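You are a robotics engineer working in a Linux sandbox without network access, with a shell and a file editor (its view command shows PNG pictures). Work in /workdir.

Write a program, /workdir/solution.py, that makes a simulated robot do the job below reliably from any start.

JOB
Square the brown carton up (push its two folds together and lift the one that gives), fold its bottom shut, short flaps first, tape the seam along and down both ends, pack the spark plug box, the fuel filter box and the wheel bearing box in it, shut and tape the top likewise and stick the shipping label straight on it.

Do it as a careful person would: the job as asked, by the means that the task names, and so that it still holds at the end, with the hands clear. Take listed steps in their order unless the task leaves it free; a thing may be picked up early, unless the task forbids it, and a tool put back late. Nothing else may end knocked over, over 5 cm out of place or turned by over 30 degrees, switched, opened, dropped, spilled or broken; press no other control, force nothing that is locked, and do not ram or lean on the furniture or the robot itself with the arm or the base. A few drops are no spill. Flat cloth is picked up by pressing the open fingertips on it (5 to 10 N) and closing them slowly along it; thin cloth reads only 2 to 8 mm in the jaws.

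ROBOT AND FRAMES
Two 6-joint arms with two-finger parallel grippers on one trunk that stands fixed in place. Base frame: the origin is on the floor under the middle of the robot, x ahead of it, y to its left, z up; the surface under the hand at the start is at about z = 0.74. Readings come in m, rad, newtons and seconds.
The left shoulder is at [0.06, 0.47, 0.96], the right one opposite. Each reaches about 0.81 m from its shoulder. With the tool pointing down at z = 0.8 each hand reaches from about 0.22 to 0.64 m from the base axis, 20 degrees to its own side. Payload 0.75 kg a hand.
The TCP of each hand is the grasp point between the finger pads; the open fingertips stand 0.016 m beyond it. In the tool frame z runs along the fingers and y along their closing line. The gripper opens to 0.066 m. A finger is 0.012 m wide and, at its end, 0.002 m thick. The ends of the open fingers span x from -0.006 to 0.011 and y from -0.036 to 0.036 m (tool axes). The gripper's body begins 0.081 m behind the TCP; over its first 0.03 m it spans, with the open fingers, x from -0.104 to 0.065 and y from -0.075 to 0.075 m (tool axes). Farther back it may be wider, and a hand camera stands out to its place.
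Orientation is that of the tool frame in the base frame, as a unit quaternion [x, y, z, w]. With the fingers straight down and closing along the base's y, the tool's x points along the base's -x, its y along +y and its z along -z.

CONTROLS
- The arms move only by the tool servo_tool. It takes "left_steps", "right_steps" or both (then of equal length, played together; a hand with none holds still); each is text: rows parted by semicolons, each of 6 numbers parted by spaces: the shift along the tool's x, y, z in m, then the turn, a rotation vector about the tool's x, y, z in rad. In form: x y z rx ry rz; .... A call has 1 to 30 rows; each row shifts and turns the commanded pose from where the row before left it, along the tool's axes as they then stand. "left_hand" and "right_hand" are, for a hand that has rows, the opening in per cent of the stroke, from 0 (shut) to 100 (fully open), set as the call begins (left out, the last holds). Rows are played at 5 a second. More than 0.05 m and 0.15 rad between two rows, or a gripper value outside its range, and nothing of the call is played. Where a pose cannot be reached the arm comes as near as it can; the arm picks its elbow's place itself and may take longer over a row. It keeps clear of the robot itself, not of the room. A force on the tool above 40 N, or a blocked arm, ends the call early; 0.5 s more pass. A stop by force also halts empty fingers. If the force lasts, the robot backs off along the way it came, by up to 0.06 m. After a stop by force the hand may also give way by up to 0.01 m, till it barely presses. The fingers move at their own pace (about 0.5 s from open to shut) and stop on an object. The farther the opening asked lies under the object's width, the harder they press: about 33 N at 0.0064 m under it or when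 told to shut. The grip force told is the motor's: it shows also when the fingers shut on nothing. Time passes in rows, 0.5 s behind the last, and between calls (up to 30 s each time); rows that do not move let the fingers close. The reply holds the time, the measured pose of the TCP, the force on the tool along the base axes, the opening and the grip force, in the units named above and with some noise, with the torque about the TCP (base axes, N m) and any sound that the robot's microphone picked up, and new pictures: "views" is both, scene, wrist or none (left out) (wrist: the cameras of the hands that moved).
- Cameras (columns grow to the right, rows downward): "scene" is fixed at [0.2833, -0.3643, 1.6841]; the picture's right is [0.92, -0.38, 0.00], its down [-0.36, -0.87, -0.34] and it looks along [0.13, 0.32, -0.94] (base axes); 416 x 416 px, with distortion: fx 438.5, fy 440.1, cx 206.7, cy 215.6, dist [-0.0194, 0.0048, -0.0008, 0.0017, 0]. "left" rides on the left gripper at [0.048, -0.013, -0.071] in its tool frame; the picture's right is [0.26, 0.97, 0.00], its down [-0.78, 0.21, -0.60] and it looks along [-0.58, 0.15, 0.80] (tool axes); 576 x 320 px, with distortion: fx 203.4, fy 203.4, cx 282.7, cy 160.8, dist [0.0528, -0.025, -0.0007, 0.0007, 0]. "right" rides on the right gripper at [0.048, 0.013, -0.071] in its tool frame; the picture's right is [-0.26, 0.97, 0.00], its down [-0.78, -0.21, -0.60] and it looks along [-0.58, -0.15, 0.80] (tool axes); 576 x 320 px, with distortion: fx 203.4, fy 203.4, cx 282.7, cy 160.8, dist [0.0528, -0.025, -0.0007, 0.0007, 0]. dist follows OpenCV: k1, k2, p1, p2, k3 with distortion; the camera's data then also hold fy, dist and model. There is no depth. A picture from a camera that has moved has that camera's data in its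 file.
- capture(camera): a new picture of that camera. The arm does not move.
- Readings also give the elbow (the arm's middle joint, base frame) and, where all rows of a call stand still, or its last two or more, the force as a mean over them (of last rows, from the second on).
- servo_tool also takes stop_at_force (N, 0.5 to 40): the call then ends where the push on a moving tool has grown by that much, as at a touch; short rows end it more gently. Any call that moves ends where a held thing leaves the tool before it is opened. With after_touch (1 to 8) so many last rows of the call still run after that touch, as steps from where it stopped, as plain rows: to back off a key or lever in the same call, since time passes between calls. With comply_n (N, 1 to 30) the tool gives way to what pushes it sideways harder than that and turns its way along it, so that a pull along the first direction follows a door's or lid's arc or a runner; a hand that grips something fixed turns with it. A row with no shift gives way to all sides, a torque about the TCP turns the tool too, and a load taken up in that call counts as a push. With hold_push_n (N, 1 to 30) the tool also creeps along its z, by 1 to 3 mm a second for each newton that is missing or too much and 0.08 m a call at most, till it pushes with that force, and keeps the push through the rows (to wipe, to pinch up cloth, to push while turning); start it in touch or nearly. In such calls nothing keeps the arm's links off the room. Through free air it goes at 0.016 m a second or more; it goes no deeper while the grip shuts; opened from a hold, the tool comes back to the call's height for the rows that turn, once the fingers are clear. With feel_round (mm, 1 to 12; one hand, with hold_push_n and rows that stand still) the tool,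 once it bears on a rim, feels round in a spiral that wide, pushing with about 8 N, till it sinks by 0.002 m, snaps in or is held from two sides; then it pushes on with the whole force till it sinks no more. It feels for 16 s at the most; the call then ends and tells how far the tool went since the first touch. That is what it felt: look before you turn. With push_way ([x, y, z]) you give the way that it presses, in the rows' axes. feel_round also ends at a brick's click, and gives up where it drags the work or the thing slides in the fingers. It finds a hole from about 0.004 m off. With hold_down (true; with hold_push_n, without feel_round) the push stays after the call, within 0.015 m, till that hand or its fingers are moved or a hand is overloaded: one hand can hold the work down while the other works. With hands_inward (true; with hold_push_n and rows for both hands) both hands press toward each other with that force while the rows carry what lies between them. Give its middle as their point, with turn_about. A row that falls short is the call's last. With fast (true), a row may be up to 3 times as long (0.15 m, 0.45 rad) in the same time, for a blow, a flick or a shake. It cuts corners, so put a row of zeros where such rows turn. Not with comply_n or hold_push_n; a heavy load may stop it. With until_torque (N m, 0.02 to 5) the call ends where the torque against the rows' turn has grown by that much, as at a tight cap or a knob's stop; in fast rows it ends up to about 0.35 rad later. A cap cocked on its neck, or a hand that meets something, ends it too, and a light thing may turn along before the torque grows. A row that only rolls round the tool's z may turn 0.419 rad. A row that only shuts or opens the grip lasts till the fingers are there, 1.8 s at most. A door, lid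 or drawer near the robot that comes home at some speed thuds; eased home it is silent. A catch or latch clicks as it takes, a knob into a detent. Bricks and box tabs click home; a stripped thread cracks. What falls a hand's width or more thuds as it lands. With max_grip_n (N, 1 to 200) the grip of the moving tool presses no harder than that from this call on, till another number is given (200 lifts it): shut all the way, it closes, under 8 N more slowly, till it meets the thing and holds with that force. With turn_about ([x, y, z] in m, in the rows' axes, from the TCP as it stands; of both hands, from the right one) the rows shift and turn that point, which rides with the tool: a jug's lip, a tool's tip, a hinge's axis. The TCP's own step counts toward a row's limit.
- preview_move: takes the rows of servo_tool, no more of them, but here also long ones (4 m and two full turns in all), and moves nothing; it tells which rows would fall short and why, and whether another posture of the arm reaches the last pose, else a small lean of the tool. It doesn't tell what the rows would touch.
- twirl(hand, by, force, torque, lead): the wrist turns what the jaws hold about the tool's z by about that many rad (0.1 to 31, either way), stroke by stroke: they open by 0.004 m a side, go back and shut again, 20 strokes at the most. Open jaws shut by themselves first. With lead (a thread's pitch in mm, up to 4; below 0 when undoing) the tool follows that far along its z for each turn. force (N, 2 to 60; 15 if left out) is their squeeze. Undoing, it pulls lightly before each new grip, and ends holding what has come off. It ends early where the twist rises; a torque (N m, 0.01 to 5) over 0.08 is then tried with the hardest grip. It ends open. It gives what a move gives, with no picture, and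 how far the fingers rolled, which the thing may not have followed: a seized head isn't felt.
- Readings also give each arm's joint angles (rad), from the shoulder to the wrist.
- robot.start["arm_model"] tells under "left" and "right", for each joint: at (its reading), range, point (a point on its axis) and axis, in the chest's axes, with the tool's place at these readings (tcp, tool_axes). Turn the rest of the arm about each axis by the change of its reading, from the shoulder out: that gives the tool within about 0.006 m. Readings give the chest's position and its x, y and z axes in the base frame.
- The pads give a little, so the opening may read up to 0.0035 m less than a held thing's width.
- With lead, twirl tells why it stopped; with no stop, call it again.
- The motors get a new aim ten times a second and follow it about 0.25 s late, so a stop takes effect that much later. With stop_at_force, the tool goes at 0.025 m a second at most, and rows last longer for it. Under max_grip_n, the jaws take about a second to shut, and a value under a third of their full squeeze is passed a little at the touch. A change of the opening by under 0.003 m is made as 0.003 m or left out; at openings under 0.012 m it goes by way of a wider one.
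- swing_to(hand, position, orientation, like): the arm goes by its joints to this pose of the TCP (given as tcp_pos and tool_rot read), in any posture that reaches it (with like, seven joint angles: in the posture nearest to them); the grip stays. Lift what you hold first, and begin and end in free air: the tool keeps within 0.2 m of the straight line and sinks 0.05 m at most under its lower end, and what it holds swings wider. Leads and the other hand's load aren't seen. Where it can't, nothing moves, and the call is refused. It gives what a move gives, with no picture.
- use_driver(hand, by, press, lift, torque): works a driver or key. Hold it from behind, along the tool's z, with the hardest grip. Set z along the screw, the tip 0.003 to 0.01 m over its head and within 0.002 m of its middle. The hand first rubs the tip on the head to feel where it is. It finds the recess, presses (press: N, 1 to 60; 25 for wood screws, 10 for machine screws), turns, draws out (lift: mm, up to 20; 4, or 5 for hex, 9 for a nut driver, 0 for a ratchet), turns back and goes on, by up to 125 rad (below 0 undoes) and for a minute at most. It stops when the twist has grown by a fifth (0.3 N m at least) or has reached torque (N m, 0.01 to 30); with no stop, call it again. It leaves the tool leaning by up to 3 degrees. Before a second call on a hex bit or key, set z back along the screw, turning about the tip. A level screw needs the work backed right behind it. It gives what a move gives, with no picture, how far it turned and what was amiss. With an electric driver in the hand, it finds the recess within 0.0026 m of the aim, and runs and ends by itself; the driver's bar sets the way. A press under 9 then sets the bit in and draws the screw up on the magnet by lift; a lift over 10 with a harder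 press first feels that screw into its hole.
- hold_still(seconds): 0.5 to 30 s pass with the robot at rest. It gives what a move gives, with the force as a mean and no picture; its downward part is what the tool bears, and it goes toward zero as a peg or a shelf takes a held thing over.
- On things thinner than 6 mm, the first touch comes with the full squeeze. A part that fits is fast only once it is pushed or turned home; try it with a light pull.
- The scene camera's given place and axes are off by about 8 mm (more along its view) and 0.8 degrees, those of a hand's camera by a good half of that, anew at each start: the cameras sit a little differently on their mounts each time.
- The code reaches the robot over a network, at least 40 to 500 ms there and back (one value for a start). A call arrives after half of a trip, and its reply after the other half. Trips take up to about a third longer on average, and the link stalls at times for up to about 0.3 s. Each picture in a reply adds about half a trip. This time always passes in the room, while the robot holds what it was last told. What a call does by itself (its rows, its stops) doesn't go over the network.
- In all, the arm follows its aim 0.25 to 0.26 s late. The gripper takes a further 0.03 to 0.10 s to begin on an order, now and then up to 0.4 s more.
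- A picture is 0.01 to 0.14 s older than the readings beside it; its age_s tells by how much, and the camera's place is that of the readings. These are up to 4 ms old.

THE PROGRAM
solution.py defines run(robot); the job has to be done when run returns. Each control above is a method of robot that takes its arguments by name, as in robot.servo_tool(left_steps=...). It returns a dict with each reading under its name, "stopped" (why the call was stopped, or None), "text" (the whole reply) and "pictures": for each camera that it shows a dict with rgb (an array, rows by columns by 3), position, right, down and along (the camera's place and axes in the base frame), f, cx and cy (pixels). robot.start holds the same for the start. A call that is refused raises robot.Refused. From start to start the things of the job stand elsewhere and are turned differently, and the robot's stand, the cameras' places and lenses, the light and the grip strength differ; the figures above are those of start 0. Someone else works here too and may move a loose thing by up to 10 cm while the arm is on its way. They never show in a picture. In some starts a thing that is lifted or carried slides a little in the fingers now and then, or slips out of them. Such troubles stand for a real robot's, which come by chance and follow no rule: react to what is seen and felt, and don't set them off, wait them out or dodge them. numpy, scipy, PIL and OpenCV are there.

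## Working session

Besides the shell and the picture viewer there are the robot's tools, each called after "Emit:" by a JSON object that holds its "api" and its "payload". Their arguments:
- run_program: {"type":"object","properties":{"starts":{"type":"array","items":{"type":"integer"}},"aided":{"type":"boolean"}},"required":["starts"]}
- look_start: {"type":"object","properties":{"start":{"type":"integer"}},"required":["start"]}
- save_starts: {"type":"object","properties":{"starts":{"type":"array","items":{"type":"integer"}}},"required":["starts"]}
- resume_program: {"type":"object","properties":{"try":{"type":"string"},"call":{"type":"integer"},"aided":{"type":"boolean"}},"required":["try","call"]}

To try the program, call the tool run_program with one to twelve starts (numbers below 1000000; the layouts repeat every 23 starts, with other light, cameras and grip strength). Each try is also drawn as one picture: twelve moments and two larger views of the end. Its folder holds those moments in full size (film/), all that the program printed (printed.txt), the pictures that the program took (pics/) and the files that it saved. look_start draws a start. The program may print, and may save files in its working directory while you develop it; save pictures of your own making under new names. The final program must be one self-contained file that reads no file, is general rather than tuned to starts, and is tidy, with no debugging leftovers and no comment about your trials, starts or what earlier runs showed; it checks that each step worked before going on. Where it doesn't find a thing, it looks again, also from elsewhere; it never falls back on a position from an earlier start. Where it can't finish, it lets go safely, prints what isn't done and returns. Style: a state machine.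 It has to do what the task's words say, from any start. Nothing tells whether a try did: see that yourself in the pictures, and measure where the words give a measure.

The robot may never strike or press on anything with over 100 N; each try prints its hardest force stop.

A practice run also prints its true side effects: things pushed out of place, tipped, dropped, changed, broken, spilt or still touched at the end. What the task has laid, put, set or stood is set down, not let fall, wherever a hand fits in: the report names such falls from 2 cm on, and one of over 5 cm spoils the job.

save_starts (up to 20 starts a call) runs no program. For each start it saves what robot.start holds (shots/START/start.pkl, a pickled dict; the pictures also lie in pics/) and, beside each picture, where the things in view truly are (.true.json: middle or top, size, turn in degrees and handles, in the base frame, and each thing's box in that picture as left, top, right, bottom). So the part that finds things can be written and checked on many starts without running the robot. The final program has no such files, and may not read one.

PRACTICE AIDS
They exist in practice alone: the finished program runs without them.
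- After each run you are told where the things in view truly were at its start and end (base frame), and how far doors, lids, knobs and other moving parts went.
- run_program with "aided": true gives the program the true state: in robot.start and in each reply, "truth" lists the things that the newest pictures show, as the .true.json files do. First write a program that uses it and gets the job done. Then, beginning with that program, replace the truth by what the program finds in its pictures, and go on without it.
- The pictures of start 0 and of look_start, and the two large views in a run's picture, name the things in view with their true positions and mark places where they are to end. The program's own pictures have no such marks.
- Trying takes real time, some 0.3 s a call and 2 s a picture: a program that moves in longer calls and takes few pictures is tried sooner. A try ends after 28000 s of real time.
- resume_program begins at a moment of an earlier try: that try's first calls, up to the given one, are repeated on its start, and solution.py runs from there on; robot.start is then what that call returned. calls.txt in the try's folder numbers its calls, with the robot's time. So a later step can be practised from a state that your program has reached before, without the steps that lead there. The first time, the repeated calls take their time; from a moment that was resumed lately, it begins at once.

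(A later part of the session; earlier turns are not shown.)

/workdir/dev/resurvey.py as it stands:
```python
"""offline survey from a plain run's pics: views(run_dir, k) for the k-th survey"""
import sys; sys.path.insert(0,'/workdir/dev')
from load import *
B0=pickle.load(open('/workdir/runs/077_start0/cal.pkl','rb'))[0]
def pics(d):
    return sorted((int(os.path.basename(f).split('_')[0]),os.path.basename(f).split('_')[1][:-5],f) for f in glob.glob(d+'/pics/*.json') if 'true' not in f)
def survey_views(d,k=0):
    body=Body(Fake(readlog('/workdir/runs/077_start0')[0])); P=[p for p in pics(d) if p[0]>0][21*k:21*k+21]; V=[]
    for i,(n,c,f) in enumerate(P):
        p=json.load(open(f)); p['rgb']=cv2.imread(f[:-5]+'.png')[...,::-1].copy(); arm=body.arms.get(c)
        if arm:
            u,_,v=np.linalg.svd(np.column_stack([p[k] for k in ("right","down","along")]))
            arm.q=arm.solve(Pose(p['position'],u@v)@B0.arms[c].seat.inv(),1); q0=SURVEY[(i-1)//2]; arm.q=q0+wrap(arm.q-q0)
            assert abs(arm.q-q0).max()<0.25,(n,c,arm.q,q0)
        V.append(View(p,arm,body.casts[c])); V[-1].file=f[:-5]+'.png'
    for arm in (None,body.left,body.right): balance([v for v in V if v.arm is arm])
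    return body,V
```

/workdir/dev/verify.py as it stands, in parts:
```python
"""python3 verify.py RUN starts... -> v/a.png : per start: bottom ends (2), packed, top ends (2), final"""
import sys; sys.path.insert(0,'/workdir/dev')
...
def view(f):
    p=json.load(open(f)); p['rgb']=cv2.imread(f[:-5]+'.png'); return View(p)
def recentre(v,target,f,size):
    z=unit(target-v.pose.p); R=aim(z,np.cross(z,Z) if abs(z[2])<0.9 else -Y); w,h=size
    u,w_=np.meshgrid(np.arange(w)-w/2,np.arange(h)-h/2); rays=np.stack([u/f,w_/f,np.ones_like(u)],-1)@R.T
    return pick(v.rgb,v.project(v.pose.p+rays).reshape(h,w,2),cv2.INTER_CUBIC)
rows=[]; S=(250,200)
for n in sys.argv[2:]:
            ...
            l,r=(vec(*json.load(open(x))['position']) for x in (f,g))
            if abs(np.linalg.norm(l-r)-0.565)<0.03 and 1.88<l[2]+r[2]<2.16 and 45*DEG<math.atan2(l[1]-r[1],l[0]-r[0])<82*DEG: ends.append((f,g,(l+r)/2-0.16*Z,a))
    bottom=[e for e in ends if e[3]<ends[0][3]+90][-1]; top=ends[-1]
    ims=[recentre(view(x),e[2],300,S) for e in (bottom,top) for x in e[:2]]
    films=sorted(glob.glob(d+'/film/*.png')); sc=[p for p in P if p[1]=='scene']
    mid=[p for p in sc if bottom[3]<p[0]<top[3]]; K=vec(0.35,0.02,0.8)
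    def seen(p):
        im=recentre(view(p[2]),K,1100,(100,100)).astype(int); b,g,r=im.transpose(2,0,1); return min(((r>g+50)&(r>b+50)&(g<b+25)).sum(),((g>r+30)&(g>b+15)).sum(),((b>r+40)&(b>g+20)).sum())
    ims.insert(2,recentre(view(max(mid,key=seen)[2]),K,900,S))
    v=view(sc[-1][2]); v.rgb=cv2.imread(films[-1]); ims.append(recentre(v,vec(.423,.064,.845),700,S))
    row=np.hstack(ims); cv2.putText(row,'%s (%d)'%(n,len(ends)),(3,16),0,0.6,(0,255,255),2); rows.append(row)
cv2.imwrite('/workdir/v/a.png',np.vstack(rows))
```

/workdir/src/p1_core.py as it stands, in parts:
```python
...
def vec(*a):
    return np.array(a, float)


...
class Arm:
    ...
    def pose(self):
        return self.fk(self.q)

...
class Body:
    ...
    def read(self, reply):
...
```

Emit:
{"api": "run_program", "payload": {"starts": [212,213,214,215,216,217,218,219,220,221,222,231]}}

```text
start 212: the program ran to its end; ended at 891 s after 615 calls; force stops 0; side effects: none; picture: runs/128_start212/film.png
truly, at the start (base frame, m): spark plug box middle [0.339, -0.328, 0.759], turned -88.0 degrees; brown carton inside top [0.379, 0.082, 0.818], turned -88.0 degrees; fuel filter box middle [0.415, -0.351, 0.763], turned -88.0 degrees; wheel bearing box middle [0.416, -0.241, 0.758], turned -88.0 degrees; shipping label middle [0.544, -0.312, 0.821], turned -88.0 degrees; brown carton back bottom flap middle [0.34, -0.069, 0.751], turned to 0.0 degrees (shut 90.0, open 0.0); brown carton front bottom flap middle [0.335, 0.081, 0.742], turned to 0.0 degrees (shut 90.0, open 0.0); brown carton left bottom flap middle [0.337, 0.116, 0.748], turned to 0.0 degrees (shut 90.0, open 0.0); brown carton back wall middle [0.429, -0.066, 0.751], turned to 178.0 degrees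 (shut 90.0, open 0.0); brown carton left wall middle [0.422, 0.119, 0.748], turned to 2.0 degrees (shut 90.0, open 0.0); brown carton right bottom flap middle [0.345, -0.104, 0.744], turned to -0.0 degrees (shut 90.0, open 0.0); brown carton right wall middle [0.43, -0.102, 0.744], turned to 2.0 degrees (shut 90.0, open 0.0); brown carton back top flap middle [0.517, -0.063, 0.751], turned to 0.0 degrees (shut 90.0, open 0.0); brown carton front top flap middle [0.512, 0.087, 0.742], turned to 0.0 degrees (shut 90.0, open 0.0); brown carton left top flap middle [0.507, 0.122, 0.748], turned to 0.0 degrees (shut 90.0, open 0.0); brown carton right top flap middle [0.515, -0.098, 0.744], turned to -0.0 degrees (shut 90.0, open 0.0)
truly, at the end (base frame, m): brown carton middle [0.369, 0.12, 0.792], turned 43.0 degrees; shipping label middle [0.445, 0.04, 0.845], turned -46.0 degrees; spares board middle [0.463, -0.294, 0.743], turned -88.0 degrees; red tape gun middle [0.536, 0.323, 0.775], turned 4.0 degrees
truly, parts that move: brown carton back bottom flap turns from 90 (shut) to 0 (open) degrees: 0 at the start, -42.8 to 90.3 on the way, 90 at the end; brown carton front bottom flap turns from 90 (shut) to 0 (open) degrees: 0 at the start, -42.4 to 90.3 on the way, 90.2 at the end; brown carton left bottom flap turns from 90 (shut) to 0 (open) degrees: 0 at the start, 0 to 153.5 on the way, 89.9 at the end; brown carton back wall turns from 90 (shut) to 0 (open) degrees: 178 at the start, 45 to 178 on the way, 92.6 at the end; brown carton left wall turns from 90 (shut) to 0 (open) degrees: 2 at the start, 2 to 135 on the way, 87.4 at the end; brown carton right bottom flap turns from 90 (shut) to 0 (open) degrees: -0 at the start, -0 to 152.8 on the way,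 89.8 at the end; brown carton right wall turns from 90 (shut) to 0 (open) degrees: 2 at the start, 2 to 135 on the way, 87.4 at the end; brown carton back top flap turns from 90 (shut) to 0 (open) degrees: 0 at the start, -113.8 to 90.3 on the way, 90.3 at the end
The job is done.

start 213: the program ran to its end; ended at 1098 s after 632 calls; force stops 0; side effects: none; picture: runs/128_start213/film.png
truly, at the start (base frame, m): spark plug box middle [0.364, -0.306, 0.759], turned -89.0 degrees; brown carton inside top [0.425, 0.112, 0.819], turned -106.0 degrees; fuel filter box middle [0.44, -0.33, 0.763], turned -89.0 degrees; wheel bearing box middle [0.442, -0.22, 0.758], turned -89.0 degrees; shipping label middle [0.569, -0.292, 0.821], turned -89.0 degrees; spares board middle [0.489, -0.274, 0.743], turned -89.0 degrees; brown carton back bottom flap middle [0.342, -0.02, 0.751], turned to 0.0 degrees (shut 90.0, open 0.0); brown carton front bottom flap middle [0.383, 0.124, 0.742], turned to 0.2 degrees (shut 90.0, open 0.0); brown carton left bottom flap middle [0.397, 0.157, 0.748], turned to 0.0 degrees (shut 90.0, open 0.0); brown carton right bottom flap middle [0.336, -0.055, 0.745], turned to 0.0 degrees (shut 90.0, open 0.0); brown carton back wall middle [0.427, -0.045, 0.751], turned to 178.0 degrees (shut 90.0, open 0.0); label feeder middle [0.595, -0.291, 0.783], turned -89.0 degrees; brown carton left wall middle [0.478, 0.133, 0.749], turned to 2.0 degrees (shut 90.0, open 0.0); brown carton right wall middle [0.417, -0.079, 0.745], turned to 2.0 degrees (shut 90.0, open 0.0); brown carton back top flap middle [0.512, -0.069, 0.752], turned to -0.1 degrees (shut 90.0, open 0.0); brown carton front top flap middle [0.554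, 0.075, 0.742], turned to 0.0 degrees (shut 90.0, open 0.0)
truly, at the end (base frame, m): brown carton middle [0.362, 0.124, 0.792], turned 44.0 degrees; shipping label middle [0.439, 0.044, 0.845], turned -46.0 degrees; red tape gun middle [0.485, 0.373, 0.775], turned 5.0 degrees; tape gun board middle [0.487, 0.374, 0.743], turned -85.0 degrees
truly, parts that move: brown carton back bottom flap turns from 90 (shut) to 0 (open) degrees: 0 at the start, -43.6 to 90.3 on the way, 90 at the end; brown carton front bottom flap turns from 90 (shut) to 0 (open) degrees: 0.2 at the start, -43.3 to 90.3 on the way, 90 at the end; brown carton left bottom flap turns from 90 (shut) to 0 (open) degrees: 0 at the start, 0 to 153.4 on the way, 89.8 at the end; brown carton right bottom flap turns from 90 (shut) to 0 (open) degrees: 0 at the start, 0 to 152.7 on the way, 89.8 at the end; brown carton back wall turns from 90 (shut) to 0 (open) degrees: 178 at the start, 45 to 178 on the way, 91.5 at the end; brown carton left wall turns from 90 (shut) to 0 (open) degrees: 2 at the start, 2 to 135 on the way, 88.5 at the end; brown carton right wall turns from 90 (shut) to 0 (open) degrees: 2 at the start, 2 to 135 on the way, 88.5 at the end; brown carton back top flap turns from 90 (shut) to 0 (open) degrees: -0.1 at the start, -112.4 to 90.3 on the way, 90.3 at the end
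The job is done.

start 214: the program ran to its end; ended at 1263 s after 636 calls; force stops 0; side effects: none; picture: runs/128_start214/film.png
truly, at the start (base frame, m): spark plug box middle [0.339, -0.31, 0.759], turned -88.0 degrees; brown carton inside top [0.421, 0.093, 0.819], turned -84.0 degrees; fuel filter box middle [0.415, -0.332, 0.763], turned -88.0 degrees; wheel bearing box middle [0.416, -0.222, 0.758], turned -88.0 degrees; shipping label middle [0.543, -0.292, 0.821], turned -88.0 degrees; spares board middle [0.463, -0.275, 0.743], turned -88.0 degrees; brown carton back bottom flap middle [0.393, -0.06, 0.751], turned to -0.0 degrees (shut 90.0, open 0.0); brown carton back wall middle [0.481, -0.051, 0.751], turned to 178.0 degrees (shut 90.0, open 0.0); label feeder middle [0.569, -0.291, 0.783], turned -88.0 degrees; brown carton left bottom flap middle [0.377, 0.124, 0.749], turned to 0.0 degrees (shut 90.0, open 0.0); brown carton front bottom flap middle [0.377, 0.089, 0.742], turned to 0.0 degrees (shut 90.0, open 0.0); brown carton left wall middle [0.462, 0.133, 0.748], turned to 2.0 degrees (shut 90.0, open 0.0); brown carton back top flap middle [0.569, -0.042, 0.751], turned to 0.0 degrees (shut 90.0, open 0.0); brown carton left top flap middle [0.546, 0.142, 0.748], turned to 0.0 degrees (shut 90.0, open 0.0); brown carton front top flap middle [0.554, 0.107, 0.742], turned to 0.1 degrees (shut 90.0, open 0.0)
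truly, at the end (base frame, m): brown carton middle [0.369, 0.115, 0.792], turned 42.0 degrees; shipping label middle [0.446, 0.03, 0.845], turned -48.0 degrees; spares board middle [0.463, -0.275, 0.743], turned -88.0 degrees
truly, parts that move: brown carton back bottom flap turns from 90 (shut) to 0 (open) degrees: -0 at the start, -40.9 to 90.4 on the way, 90 at the end; brown carton back wall turns from 90 (shut) to 0 (open) degrees: 178 at the start, 45 to 178 on the way, 90.6 at the end; brown carton left bottom flap turns from 90 (shut) to 0 (open) degrees: 0 at the start, 0 to 153.3 on the way, 89.9 at the end; brown carton front bottom flap turns from 90 (shut) to 0 (open) degrees: 0 at the start, -43.3 to 90.4 on the way, 90.1 at the end; brown carton left wall turns from 90 (shut) to 0 (open) degrees: 2 at the start, 2 to 135 on the way, 89.4 at the end; brown carton back top flap turns from 90 (shut) to 0 (open) degrees: 0 at the start, -115 to 90.3 on the way, 90.3 at the end; brown carton left top flap turns from 90 (shut) to 0 (open) degrees: 0 at the start, 0 to 153 on the way, 90 at the end; brown carton front top flap turns from 90 (shut) to 0 (open) degrees: 0.1 at the start, -113.7 to 90.3 on the way, 90.3 at the end
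The job is done.

start 215: the program ran to its end; ended at 965 s after 614 calls; force stops 0; side effects: none; picture: runs/128_start215/film.png
truly, at the start (base frame, m): spark plug box middle [0.349, -0.247, 0.759], turned -176.0 degrees; brown carton inside top [0.407, 0.082, 0.818], turned -98.0 degrees; fuel filter box middle [0.329, -0.324, 0.763], turned -176.0 degrees; wheel bearing box middle [0.439, -0.322, 0.758], turned -176.0 degrees; shipping label middle [0.372, -0.451, 0.821], turned -176.0 degrees; brown carton front bottom flap middle [0.363, 0.088, 0.742], turned to 0.0 degrees (shut 90.0, open 0.0); brown carton left bottom flap middle [0.371, 0.122, 0.748], turned to 0.0 degrees (shut 90.0, open 0.0); brown carton back bottom flap middle [0.343, -0.061, 0.751], turned to 0.0 degrees (shut 90.0, open 0.0); brown carton left wall middle [0.455, 0.111, 0.748], turned to 2.0 degrees (shut 90.0, open 0.0); brown carton back wall middle [0.431, -0.072, 0.751], turned to 178.0 degrees (shut 90.0, open 0.0); brown carton right bottom flap middle [0.342, -0.096, 0.744], turned to -0.0 degrees (shut 90.0, open 0.0); spares board middle [0.387, -0.37, 0.743], turned -176.0 degrees; brown carton right wall middle [0.426, -0.107, 0.744], turned to 2.0 degrees (shut 90.0, open 0.0); brown carton front top flap middle [0.539, 0.064, 0.742], turned to 0.0 degrees (shut 90.0, open 0.0); brown carton left top flap middle [0.54, 0.1, 0.748], turned to 0.0 degrees (shut 90.0, open 0.0); brown carton back top flap middle [0.519, -0.084, 0.751], turned to 0.0 degrees (shut 90.0, open 0.0)
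truly, at the end (base frame, m): brown carton middle [0.372, 0.118, 0.792], turned 42.0 degrees; shipping label middle [0.452, 0.04, 0.845], turned -47.0 degrees; label feeder middle [0.374, -0.477, 0.783], turned -176.0 degrees; spares board middle [0.387, -0.37, 0.743], turned -176.0 degrees; red tape gun middle [0.462, 0.331, 0.775], turned -4.0 degrees; tape gun board middle [0.464, 0.328, 0.743], turned -94.0 degrees
truly, parts that move: brown carton front bottom flap turns from 90 (shut) to 0 (open) degrees: 0 at the start, -44.9 to 90.3 on the way, 90.1 at the end; brown carton left bottom flap turns from 90 (shut) to 0 (open) degrees: 0 at the start, 0 to 153.7 on the way, 89.9 at the end; brown carton back bottom flap turns from 90 (shut) to 0 (open) degrees: 0 at the start, -44.2 to 90.3 on the way, 90.1 at the end; brown carton left wall turns from 90 (shut) to 0 (open) degrees: 2 at the start, 2 to 135 on the way, 87.6 at the end; brown carton back wall turns from 90 (shut) to 0 (open) degrees: 178 at the start, 45 to 178 on the way, 92.4 at the end; brown carton right bottom flap turns from 90 (shut) to 0 (open) degrees: -0 at the start, -0 to 153 on the way, 89.8 at the end; brown carton right wall turns from 90 (shut) to 0 (open) degrees: 2 at the start, 2 to 135 on the way, 87.6 at the end; brown carton front top flap turns from 90 (shut) to 0 (open) degrees: 0 at the start, -114.2 to 90.3 on the way, 90.3 at the end
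The job is done.

start 216: the program ran to its end; ended at 910 s after 586 calls; force stops 0; side effects: none; picture: runs/128_start216/film.png
truly, at the start (base frame, m): spark plug box middle [0.339, -0.313, 0.759], turned -88.0 degrees; brown carton inside top [0.446, 0.092, 0.819], turned -96.0 degrees; fuel filter box middle [0.415, -0.336, 0.763], turned -88.0 degrees; wheel bearing box middle [0.416, -0.226, 0.758], turned -88.0 degrees; shipping label middle [0.543, -0.296, 0.821], turned -88.0 degrees; label feeder middle [0.569, -0.295, 0.783], turned -88.0 degrees; spares board middle [0.463, -0.279, 0.743], turned -88.0 degrees; brown carton left bottom flap middle [0.409, 0.131, 0.748], turned to 0.0 degrees (shut 90.0, open 0.0); brown carton front bottom flap middle [0.402, 0.097, 0.742], turned to 0.1 degrees (shut 90.0, open 0.0); brown carton left wall middle [0.494, 0.122, 0.749], turned to 2.0 degrees (shut 90.0, open 0.0); brown carton back bottom flap middle [0.385, -0.052, 0.751], turned to 0.0 degrees (shut 90.0, open 0.0); brown carton right bottom flap middle [0.385, -0.088, 0.745], turned to -0.0 degrees (shut 90.0, open 0.0); brown carton back wall middle [0.473, -0.062, 0.752], turned to 178.0 degrees (shut 90.0, open 0.0); brown carton left top flap middle [0.578, 0.113, 0.749], turned to 0.0 degrees (shut 90.0, open 0.0); brown carton front top flap middle [0.578, 0.077, 0.742], turned to 0.0 degrees (shut 90.0, open 0.0); brown carton right wall middle [0.47, -0.097, 0.745], turned to 2.0 degrees (shut 90.0, open 0.0)
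truly, at the end (base frame, m): brown carton middle [0.368, 0.122, 0.792], turned 43.0 degrees; shipping label middle [0.446, 0.044, 0.845], turned -46.0 degrees; red tape gun middle [0.525, 0.348, 0.775], turned -9.0 degrees; spares board middle [0.463, -0.279, 0.743], turned -88.0 degrees; tape gun board middle [0.535, 0.348, 0.743], turned -97.0 degrees
truly, parts that move: brown carton left bottom flap turns from 90 (shut) to 0 (open) degrees: 0 at the start, -0.1 to 154.4 on the way, 89.9 at the end; brown carton front bottom flap turns from 90 (shut) to 0 (open) degrees: 0.1 at the start, -42.1 to 90.3 on the way, 90 at the end; brown carton left wall turns from 90 (shut) to 0 (open) degrees: 2 at the start, 2 to 135 on the way, 88.3 at the end; brown carton back bottom flap turns from 90 (shut) to 0 (open) degrees: 0 at the start, -42 to 90.3 on the way, 90 at the end; brown carton right bottom flap turns from 90 (shut) to 0 (open) degrees: -0 at the start, -0 to 153.1 on the way, 89.7 at the end; brown carton back wall turns from 90 (shut) to 0 (open) degrees: 178 at the start, 45 to 178 on the way, 91.7 at the end; brown carton left top flap turns from 90 (shut) to 0 (open) degrees: 0 at the start, 0 to 152 on the way, 90 at the end; brown carton front top flap turns from 90 (shut) to 0 (open) degrees: 0 at the start, -113.6 to 90.3 on the way, 90.3 at the end
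The job is done.

start 217: the program ran to its end; ended at 952 s after 573 calls; force stops 0; side effects: none; picture: runs/128_start217/film.png
truly, at the start (base frame, m): spark plug box middle [0.364, -0.362, 0.759], turned -92.0 degrees; brown carton inside top [0.395, 0.058, 0.818], turned -75.0 degrees; fuel filter box middle [0.438, -0.39, 0.763], turned -92.0 degrees; wheel bearing box middle [0.447, -0.28, 0.758], turned -92.0 degrees; shipping label middle [0.57, -0.359, 0.821], turned -92.0 degrees; brown carton left bottom flap middle [0.347, 0.082, 0.748], turned to 0.0 degrees (shut 90.0, open 0.0); brown carton front bottom flap middle [0.352, 0.047, 0.742], turned to 0.0 degrees (shut 90.0, open 0.0); brown carton left wall middle [0.429, 0.103, 0.748], turned to 2.0 degrees (shut 90.0, open 0.0); brown carton back bottom flap middle [0.391, -0.098, 0.751], turned to 0.0 degrees (shut 90.0, open 0.0); brown carton back wall middle [0.476, -0.075, 0.751], turned to 178.0 degrees (shut 90.0, open 0.0); brown carton left top flap middle [0.511, 0.125, 0.748], turned to 0.0 degrees (shut 90.0, open 0.0); brown carton front top flap middle [0.524, 0.092, 0.742], turned to 0.0 degrees (shut 90.0, open 0.0); brown carton back top flap middle [0.562, -0.053, 0.751], turned to 0.0 degrees (shut 90.0, open 0.0); spares board middle [0.49, -0.336, 0.743], turned -92.0 degrees; red tape gun middle [0.491, 0.308, 0.775], turned 1.0 degrees; tape gun board middle [0.492, 0.308, 0.743], turned -89.0 degrees
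truly, at the end (base frame, m): brown carton middle [0.37, 0.117, 0.792], turned 42.0 degrees; shipping label middle [0.443, 0.037, 0.845], turned -47.0 degrees; spares board middle [0.49, -0.336, 0.743], turned -92.0 degrees; red tape gun middle [0.49, 0.309, 0.775], turned 2.0 degrees; tape gun board middle [0.492, 0.308, 0.743], turned -89.0 degrees
truly, parts that move: brown carton left bottom flap turns from 90 (shut) to 0 (open) degrees: 0 at the start, 0 to 153.9 on the way, 89.8 at the end; brown carton front bottom flap turns from 90 (shut) to 0 (open) degrees: 0 at the start, -43.5 to 90.3 on the way, 90.1 at the end; brown carton left wall turns from 90 (shut) to 0 (open) degrees: 2 at the start, 2 to 135 on the way, 87.6 at the end; brown carton back bottom flap turns from 90 (shut) to 0 (open) degrees: 0 at the start, -40.9 to 90.3 on the way, 90.1 at the end; brown carton back wall turns from 90 (shut) to 0 (open) degrees: 178 at the start, 45 to 178 on the way, 92.4 at the end; brown carton left top flap turns from 90 (shut) to 0 (open) degrees: 0 at the start, 0 to 152.6 on the way, 90 at the end; brown carton front top flap turns from 90 (shut) to 0 (open) degrees: 0 at the start, -114.8 to 90.3 on the way, 90.3 at the end; brown carton back top flap turns from 90 (shut) to 0 (open) degrees: 0 at the start, -113.4 to 90.3 on the way, 90.3 at the end
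The job is done.

start 218: the program ran to its end; ended at 878 s after 577 calls; force stops 0; side effects: none; picture: runs/128_start218/film.png
truly, at the start (base frame, m): spark plug box middle [0.305, -0.307, 0.759], turned -86.0 degrees; brown carton inside top [0.359, 0.111, 0.818], turned -83.0 degrees; fuel filter box middle [0.382, -0.327, 0.763], turned -86.0 degrees; wheel bearing box middle [0.379, -0.217, 0.758], turned -86.0 degrees; shipping label middle [0.509, -0.282, 0.821], turned -86.0 degrees; brown carton left bottom flap middle [0.315, 0.141, 0.748], turned to 0.0 degrees (shut 90.0, open 0.0); brown carton front bottom flap middle [0.316, 0.106, 0.742], turned to 0.0 degrees (shut 90.0, open 0.0); brown carton left wall middle [0.399, 0.152, 0.748], turned to 2.0 degrees (shut 90.0, open 0.0); brown carton back bottom flap middle [0.334, -0.043, 0.751], turned to 0.0 degrees (shut 90.0, open 0.0); spares board middle [0.428, -0.268, 0.743], turned -86.0 degrees; brown carton left top flap middle [0.484, 0.162, 0.748], turned to 0.0 degrees (shut 90.0, open 0.0); brown carton back wall middle [0.422, -0.032, 0.751], turned to 178.0 degrees (shut 90.0, open 0.0); brown carton front top flap middle [0.492, 0.128, 0.742], turned to 0.0 degrees (shut 90.0, open 0.0); label feeder middle [0.535, -0.28, 0.783], turned -86.0 degrees; brown carton back top flap middle [0.51, -0.021, 0.751], turned to 0.0 degrees (shut 90.0, open 0.0); red tape gun middle [0.476, 0.36, 0.775], turned -4.0 degrees
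truly, at the end (base frame, m): brown carton middle [0.373, 0.123, 0.792], turned 43.0 degrees; shipping label middle [0.45, 0.04, 0.845], turned -46.0 degrees; red tape gun middle [0.473, 0.358, 0.775], turned -6.0 degrees; tape gun board middle [0.477, 0.359, 0.743], turned -94.0 degrees; spares board middle [0.428, -0.268, 0.743], turned -86.0 degrees; label feeder middle [0.535, -0.28, 0.783], turned -86.0 degrees
truly, parts that move: brown carton left bottom flap turns from 90 (shut) to 0 (open) degrees: 0 at the start, 0 to 153.5 on the way, 89.9 at the end; brown carton front bottom flap turns from 90 (shut) to 0 (open) degrees: 0 at the start, -45.1 to 90.3 on the way, 90.1 at the end; brown carton left wall turns from 90 (shut) to 0 (open) degrees: 2 at the start, 2 to 135 on the way, 88.3 at the end; brown carton back bottom flap turns from 90 (shut) to 0 (open) degrees: 0 at the start, -41.1 to 90.3 on the way, 90.1 at the end; brown carton left top flap turns from 90 (shut) to 0 (open) degrees: 0 at the start, 0 to 153 on the way, 90 at the end; brown carton back wall turns from 90 (shut) to 0 (open) degrees: 178 at the start, 45 to 178 on the way, 91.7 at the end; brown carton front top flap turns from 90 (shut) to 0 (open) degrees: 0 at the start, -113.2 to 90.3 on the way, 90.3 at the end; brown carton back top flap turns from 90 (shut) to 0 (open) degrees: 0 at the start, -115.4 to 90.3 on the way, 90.3 at the end
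The job is done.

start 219: the program ran to its end; ended at 1108 s after 765 calls; force stops 0; side effects: none; picture: runs/128_start219/film.png
truly, at the start (base frame, m): brown carton middle [0.412, 0.113, 0.742], turned -84.0 degrees; spark plug box middle [0.287, -0.316, 0.759], turned -88.0 degrees; brown carton inside top [0.367, 0.108, 0.818], turned -84.0 degrees; fuel filter box middle [0.362, -0.338, 0.763], turned -88.0 degrees; wheel bearing box middle [0.364, -0.228, 0.758], turned -88.0 degrees; shipping label middle [0.491, -0.298, 0.821], turned -88.0 degrees; label feeder middle [0.517, -0.297, 0.783], turned -88.0 degrees; brown carton left bottom flap middle [0.324, 0.139, 0.748], turned to 0.0 degrees (shut 90.0, open 0.0); brown carton front bottom flap middle [0.323, 0.103, 0.742], turned to 0.0 degrees (shut 90.0, open 0.0); brown carton left wall middle [0.408, 0.147, 0.748], turned to 2.0 degrees (shut 90.0, open 0.0); spares board middle [0.41, -0.281, 0.743], turned -88.0 degrees; brown carton back bottom flap middle [0.339, -0.046, 0.751], turned to 0.0 degrees (shut 90.0, open 0.0); brown carton back wall middle [0.427, -0.037, 0.751], turned to 178.0 degrees (shut 90.0, open 0.0); brown carton left top flap middle [0.492, 0.156, 0.748], turned to 0.0 degrees (shut 90.0, open 0.0); brown carton front top flap middle [0.5, 0.122, 0.742], turned to 0.0 degrees (shut 90.0, open 0.0); brown carton right wall middle [0.431, -0.072, 0.744], turned to 2.0 degrees (shut 90.0, open 0.0)
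truly, at the end (base frame, m): brown carton middle [0.369, 0.124, 0.792], turned 42.0 degrees; shipping label middle [0.446, 0.043, 0.845], turned -45.0 degrees; red tape gun middle [0.517, 0.355, 0.775], turned 11.0 degrees; spares board middle [0.411, -0.281, 0.743], turned -88.0 degrees; tape gun board middle [0.52, 0.353, 0.743], turned -80.0 degrees; label feeder middle [0.517, -0.297, 0.783], turned -88.0 degrees
truly, parts that move: brown carton left bottom flap turns from 90 (shut) to 0 (open) degrees: 0 at the start, 0 to 153.6 on the way, 89.9 at the end; brown carton front bottom flap turns from 90 (shut) to 0 (open) degrees: 0 at the start, -44 to 90.3 on the way, 90.1 at the end; brown carton left wall turns from 90 (shut) to 0 (open) degrees: 2 at the start, 2 to 135 on the way, 87.7 at the end; brown carton back bottom flap turns from 90 (shut) to 0 (open) degrees: 0 at the start, -40.5 to 90.3 on the way, 90 at the end; brown carton back wall turns from 90 (shut) to 0 (open) degrees: 178 at the start, 45 to 178 on the way, 92.3 at the end; brown carton left top flap turns from 90 (shut) to 0 (open) degrees: 0 at the start, -0.2 to 153 on the way, 90 at the end; brown carton front top flap turns from 90 (shut) to 0 (open) degrees: 0 at the start, -115.1 to 90.3 on the way, 90.3 at the end; brown carton right wall turns from 90 (shut) to 0 (open) degrees: 2 at the start, 2 to 135 on the way, 87.7 at the end
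In fetch_box: the wheel bearing box is not in the fingers.
In tape: the tape did not stick to the near end.
The tape does not cover the seam and both ends; laying another strip.
In fold_long: a flap does not give.
The job is done.

start 220: the program ran to its end; ended at 1109 s after 667 calls; force stops 0; side effects: none; picture: runs/128_start220/film.png
truly, at the start (base frame, m): spark plug box middle [0.35, -0.306, 0.759], turned -93.0 degrees; brown carton inside top [0.389, 0.096, 0.818], turned -94.0 degrees; fuel filter box middle [0.424, -0.334, 0.763], turned -93.0 degrees; wheel bearing box middle [0.434, -0.224, 0.758], turned -93.0 degrees; shipping label middle [0.555, -0.305, 0.821], turned -93.0 degrees; brown carton back bottom flap middle [0.333, -0.05, 0.751], turned to 0.0 degrees (shut 90.0, open 0.0); brown carton back wall middle [0.421, -0.056, 0.751], turned to 178.0 degrees (shut 90.0, open 0.0); brown carton front bottom flap middle [0.344, 0.1, 0.742], turned to 0.0 degrees (shut 90.0, open 0.0); brown carton left bottom flap middle [0.351, 0.135, 0.748], turned to 0.0 degrees (shut 90.0, open 0.0); brown carton left wall middle [0.436, 0.128, 0.748], turned to 2.0 degrees (shut 90.0, open 0.0); brown carton back top flap middle [0.51, -0.063, 0.751], turned to 0.0 degrees (shut 90.0, open 0.0); brown carton front top flap middle [0.522, 0.086, 0.742], turned to 0.0 degrees (shut 90.0, open 0.0); brown carton left top flap middle [0.52, 0.121, 0.748], turned to 0.0 degrees (shut 90.0, open 0.0); spares board middle [0.476, -0.281, 0.743], turned -93.0 degrees; label feeder middle [0.581, -0.306, 0.783], turned -93.0 degrees
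truly, at the end (base frame, m): brown carton middle [0.365, 0.119, 0.792], turned 43.0 degrees; shipping label middle [0.445, 0.037, 0.845], turned -46.0 degrees; spares board middle [0.477, -0.281, 0.743], turned -93.0 degrees
truly, parts that move: brown carton back bottom flap turns from 90 (shut) to 0 (open) degrees: 0 at the start, -42.2 to 90.3 on the way, 90 at the end; brown carton back wall turns from 90 (shut) to 0 (open) degrees: 178 at the start, 45 to 178 on the way, 91.8 at the end; brown carton front bottom flap turns from 90 (shut) to 0 (open) degrees: 0 at the start, -42.4 to 90.3 on the way, 90.1 at the end; brown carton left bottom flap turns from 90 (shut) to 0 (open) degrees: 0 at the start, 0 to 153.7 on the way, 89.9 at the end; brown carton left wall turns from 90 (shut) to 0 (open) degrees: 2 at the start, 2 to 135 on the way, 88.2 at the end; brown carton back top flap turns from 90 (shut) to 0 (open) degrees: 0 at the start, -114.5 to 90.3 on the way, 90.3 at the end; brown carton front top flap turns from 90 (shut) to 0 (open) degrees: 0 at the start, -113.9 to 90.3 on the way, 90.3 at the end; brown carton left top flap turns from 90 (shut) to 0 (open) degrees: 0 at the start, 0 to 152.9 on the way, 90 at the end
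In press_label: the label was not found.
In press_label: the label was not found.
The job is done.

start 221: the program ran to its end; ended at 927 s after 595 calls; force stops 0; side effects: none; picture: runs/128_start221/film.png
truly, at the start (base frame, m): spark plug box middle [0.346, -0.32, 0.759], turned -92.0 degrees; brown carton inside top [0.421, 0.09, 0.818], turned -96.0 degrees; fuel filter box middle [0.42, -0.348, 0.763], turned -92.0 degrees; wheel bearing box middle [0.428, -0.238, 0.758], turned -92.0 degrees; shipping label middle [0.551, -0.316, 0.821], turned -92.0 degrees; spares board middle [0.471, -0.294, 0.743], turned -92.0 degrees; brown carton front bottom flap middle [0.377, 0.095, 0.742], turned to 0.0 degrees (shut 90.0, open 0.0); brown carton left bottom flap middle [0.385, 0.129, 0.748], turned to 0.0 degrees (shut 90.0, open 0.0); brown carton back bottom flap middle [0.362, -0.054, 0.751], turned to 0.0 degrees (shut 90.0, open 0.0); brown carton back wall middle [0.45, -0.063, 0.751], turned to 178.0 degrees (shut 90.0, open 0.0); label feeder middle [0.577, -0.317, 0.783], turned -92.0 degrees; brown carton left wall middle [0.469, 0.121, 0.748], turned to 2.0 degrees (shut 90.0, open 0.0); brown carton back top flap middle [0.539, -0.072, 0.751], turned to 0.0 degrees (shut 90.0, open 0.0); brown carton left top flap middle [0.554, 0.112, 0.748], turned to 0.0 degrees (shut 90.0, open 0.0); brown carton front top flap middle [0.554, 0.077, 0.742], turned to 0.0 degrees (shut 90.0, open 0.0)
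truly, at the end (base frame, m): brown carton middle [0.368, 0.124, 0.792], turned 42.0 degrees; shipping label middle [0.445, 0.043, 0.845], turned -47.0 degrees; red tape gun middle [0.497, 0.343, 0.775], turned -2.0 degrees; tape gun board middle [0.497, 0.352, 0.743], turned -90.0 degrees; spares board middle [0.472, -0.294, 0.743], turned -92.0 degrees
truly, parts that move: brown carton front bottom flap turns from 90 (shut) to 0 (open) degrees: 0 at the start, -42.3 to 90.3 on the way, 90.1 at the end; brown carton left bottom flap turns from 90 (shut) to 0 (open) degrees: 0 at the start, 0 to 154.5 on the way, 89.8 at the end; brown carton back bottom flap turns from 90 (shut) to 0 (open) degrees: 0 at the start, -42.2 to 90.3 on the way, 90 at the end; brown carton back wall turns from 90 (shut) to 0 (open) degrees: 178 at the start, 45 to 178 on the way, 91.9 at the end; brown carton left wall turns from 90 (shut) to 0 (open) degrees: 2 at the start, 2 to 135 on the way, 88.1 at the end; brown carton back top flap turns from 90 (shut) to 0 (open) degrees: 0 at the start, -113.4 to 90.3 on the way, 90.3 at the end; brown carton left top flap turns from 90 (shut) to 0 (open) degrees: 0 at the start, 0 to 153 on the way, 90 at the end; brown carton front top flap turns from 90 (shut) to 0 (open) degrees: 0 at the start, -114.7 to 90.3 on the way, 90.3 at the end
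In fetch_gun: the move was stopped: stopped in row 9 (left hand): the held thing left the tool; the commanded pose is now the measured one.
The job is done.

start 222: the program ran to its end; ended at 1117 s after 626 calls; force stops 0; side effects: none; picture: runs/128_start222/film.png
truly, at the start (base frame, m): spark plug box middle [0.362, -0.313, 0.759], turned -86.0 degrees; brown carton inside top [0.437, 0.076, 0.819], turned -89.0 degrees; fuel filter box middle [0.438, -0.334, 0.763], turned -86.0 degrees; wheel bearing box middle [0.436, -0.224, 0.758], turned -86.0 degrees; shipping label middle [0.566, -0.291, 0.821], turned -86.0 degrees; brown carton left bottom flap middle [0.396, 0.11, 0.749], turned to 0.0 degrees (shut 90.0, open 0.0); brown carton front bottom flap middle [0.393, 0.075, 0.742], turned to 0.0 degrees (shut 90.0, open 0.0); brown carton back bottom flap middle [0.396, -0.075, 0.752], turned to 0.0 degrees (shut 90.0, open 0.0); brown carton left wall middle [0.481, 0.112, 0.749], turned to 2.0 degrees (shut 90.0, open 0.0); spares board middle [0.484, -0.276, 0.743], turned -86.0 degrees; brown carton back wall middle [0.485, -0.073, 0.752], turned to 178.0 degrees (shut 90.0, open 0.0); label feeder middle [0.592, -0.289, 0.783], turned -86.0 degrees; brown carton left top flap middle [0.566, 0.114, 0.749], turned to 0.0 degrees (shut 90.0, open 0.0); brown carton front top flap middle [0.571, 0.079, 0.742], turned to 0.0 degrees (shut 90.0, open 0.0); brown carton back top flap middle [0.574, -0.071, 0.752], turned to 0.0 degrees (shut 90.0, open 0.0)
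truly, at the end (base frame, m): brown carton middle [0.366, 0.123, 0.792], turned 43.0 degrees; shipping label middle [0.444, 0.043, 0.845], turned -47.0 degrees; red tape gun middle [0.518, 0.329, 0.775], turned 9.0 degrees
truly, parts that move: brown carton left bottom flap turns from 90 (shut) to 0 (open) degrees: 0 at the start, 0 to 154.1 on the way, 89.8 at the end; brown carton front bottom flap turns from 90 (shut) to 0 (open) degrees: 0 at the start, -43.1 to 90.3 on the way, 90.1 at the end; brown carton back bottom flap turns from 90 (shut) to 0 (open) degrees: 0 at the start, -46.2 to 90.3 on the way, 90 at the end; brown carton left wall turns from 90 (shut) to 0 (open) degrees: 2 at the start, 2 to 135 on the way, 88.4 at the end; brown carton back wall turns from 90 (shut) to 0 (open) degrees: 178 at the start, 45 to 178 on the way, 91.6 at the end; brown carton left top flap turns from 90 (shut) to 0 (open) degrees: 0 at the start, 0 to 152.6 on the way, 90 at the end; brown carton front top flap turns from 90 (shut) to 0 (open) degrees: 0 at the start, -115.1 to 90.3 on the way, 90.3 at the end; brown carton back top flap turns from 90 (shut) to 0 (open) degrees: 0 at the start, -112.4 to 90.3 on the way, 90.3 at the end
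The job is done.

start 231: the program ran to its end; ended at 910 s after 592 calls; force stops 0; side effects: none; picture: runs/128_start231/film.png
truly, at the start (base frame, m): spark plug box middle [0.282, -0.351, 0.759], turned -91.0 degrees; brown carton inside top [0.346, 0.067, 0.818], turned -93.0 degrees; fuel filter box middle [0.357, -0.377, 0.763], turned -91.0 degrees; wheel bearing box middle [0.363, -0.267, 0.758], turned -91.0 degrees; shipping label middle [0.488, -0.343, 0.821], turned -91.0 degrees; brown carton left wall middle [0.392, 0.1, 0.748], turned to 2.0 degrees (shut 90.0, open 0.0); brown carton front bottom flap middle [0.302, 0.07, 0.742], turned to 0.0 degrees (shut 90.0, open 0.0); brown carton left bottom flap middle [0.307, 0.105, 0.748], turned to 0.0 degrees (shut 90.0, open 0.0); brown carton back wall middle [0.382, -0.085, 0.751], turned to 178.0 degrees (shut 90.0, open 0.0); brown carton back bottom flap middle [0.293, -0.08, 0.751], turned to 0.0 degrees (shut 90.0, open 0.0); brown carton left top flap middle [0.477, 0.095, 0.748], turned to 0.0 degrees (shut 90.0, open 0.0); brown carton front top flap middle [0.479, 0.06, 0.742], turned to 0.0 degrees (shut 90.0, open 0.0); brown carton right wall middle [0.38, -0.12, 0.744], turned to 2.0 degrees (shut 90.0, open 0.0); brown carton right bottom flap middle [0.295, -0.115, 0.744], turned to -0.0 degrees (shut 90.0, open 0.0); brown carton back top flap middle [0.471, -0.09, 0.751], turned to 0.0 degrees (shut 90.0, open 0.0); brown carton right top flap middle [0.465, -0.124, 0.744], turned to -0.0 degrees (shut 90.0, open 0.0)
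truly, at the end (base frame, m): brown carton middle [0.371, 0.121, 0.792], turned 42.0 degrees; shipping label middle [0.447, 0.038, 0.845], turned -48.0 degrees; red tape gun middle [0.445, 0.311, 0.775], turned 5.0 degrees; spares board middle [0.408, -0.322, 0.743], turned -91.0 degrees; label feeder middle [0.514, -0.343, 0.783], turned -91.0 degrees; tape gun board middle [0.45, 0.309, 0.743], turned -85.0 degrees
truly, parts that move: brown carton left wall turns from 90 (shut) to 0 (open) degrees: 2 at the start, 2 to 135 on the way, 88.9 at the end; brown carton front bottom flap turns from 90 (shut) to 0 (open) degrees: 0 at the start, -43.8 to 90.3 on the way, 90.1 at the end; brown carton left bottom flap turns from 90 (shut) to 0 (open) degrees: 0 at the start, 0 to 153 on the way, 89.9 at the end; brown carton back wall turns from 90 (shut) to 0 (open) degrees: 178 at the start, 45 to 178 on the way, 91.1 at the end; brown carton back bottom flap turns from 90 (shut) to 0 (open) degrees: 0 at the start, -42.6 to 90.3 on the way, 90.1 at the end; brown carton left top flap turns from 90 (shut) to 0 (open) degrees: 0 at the start, 0 to 153.5 on the way, 90 at the end; brown carton front top flap turns from 90 (shut) to 0 (open) degrees: 0 at the start, -114.1 to 90.3 on the way, 90.3 at the end; brown carton right wall turns from 90 (shut) to 0 (open) degrees: 2 at the start, 2 to 135 on the way, 88.9 at the end
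The job is done.
```

```bash
cd /workdir/dev; python3 - <<'E'
s=open('verify.py').read()
s=s.replace("v=view(sc[-1][2]); v.rgb=cv2.imread(films[-1]); ims.append(recentre(v,vec(.423,.064,.845),700,S))","v=view(sc[-1][2]); im=cv2.imread(films[-1]); w=round(400*v.rgb.shape[1]/v.rgb.shape[0]); v.rgb=cv2.resize(im[:,320-w//2:320+w//2],v.rgb.shape[1::-1]) if w<=640 else v.rgb; ims.append(recentre(v,vec(.423,.064,.845),0.5*S[1]/0.15*np.linalg.norm(v.pose.p-vec(.423,.064,.845)),S))")
s=s.replace("bottom[3]<p[0]<top[3]]","bottom[3]+50<p[0]<top[3]-90]").replace("S=(250,200)","S=(220,170)").replace("(l+r)/2-0.16*Z","(l+r)/2-0.19*Z").replace("e[2],300,S","e[2],225,S").replace("K,900,S","K,0.5*S[1]/0.12*np.linalg.norm(view(mid[0][2]).pose.p-K),S")
s=s.replace("((r>g+50)&(r>b+50)&(g<b+25)).sum(),((g>r+30)&(g>b+15)).sum(),((b>r+40)&(b>g+20)).sum())","((r>g+50)&(r>b+50)&(g<b+25)).sum(),((g>r+25)&(g>b+10)).sum(),5*((b>r+30)&(b>g+10)).sum())")
open('verify.py','w').write(s)
E
python3 verify.py 128 212 213 214 215 216 217 && cp ../v/a.png ../v/b.png && python3 verify.py 128 218 219 220 221 222 231 && echo ok
```

```text
ok
```

View /workdir/v/a.png

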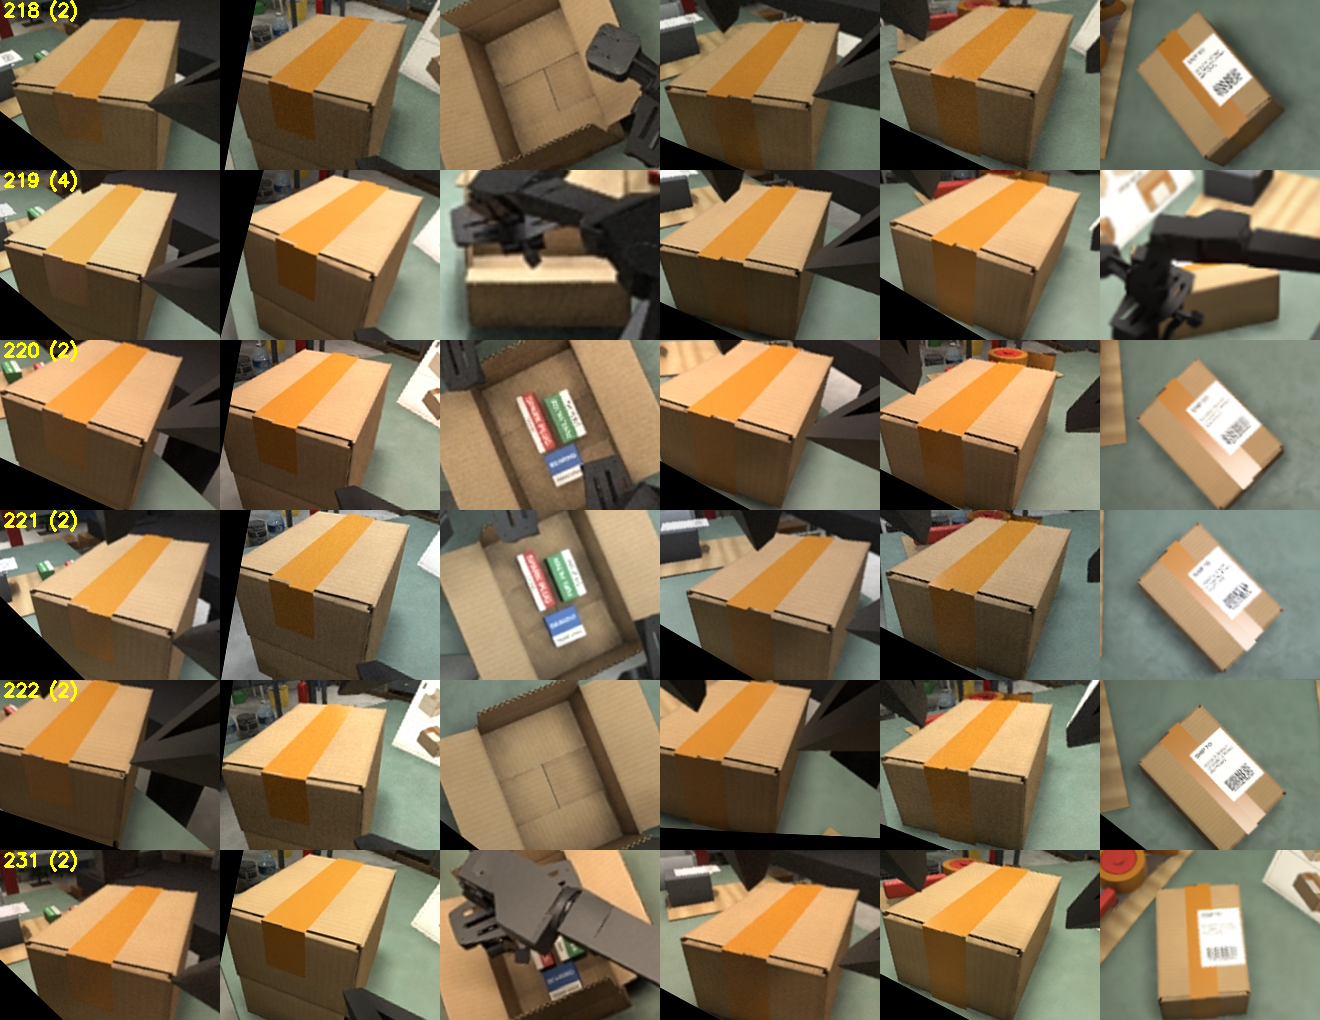

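```bash
cd /workdir/dev; python3 - <<'E'
s=open('verify.py').read()
i=s.index("    films=sorted"); j=s.index("    row=np.hstack")
s=s[:i]+'''    names=''.join(p[1][0] for p in P); i=names.rindex('srlr'); i=names.index('slr',i+4)+2
    i2=i+(names[i+1:].index('slr')+3 if 0 else 0); ims.insert(2,cv2.resize(view(P[i2][2]).rgb[:270,100:450],S))
    ims.append(recentre(view(P[-1][2]),vec(.435,.055,.845),170,S))
'''+s[j:]
open('verify.py','w').write(s)
E
python3 verify.py 128 212 213 214 215 216 217 && cp ../v/a.png ../v/b.png && python3 verify.py 128 218 219 220 221 222 231 && python3 - <<'E'
import cv2,numpy as np
a,b=cv2.imread('/workdir/v/a.png'),cv2.imread('/workdir/v/b.png')
cv2.imwrite('/workdir/v/c.png',np.hstack([b,a[:,440:660],a[:,1100:]]))
E
```

```text
(no output)
```

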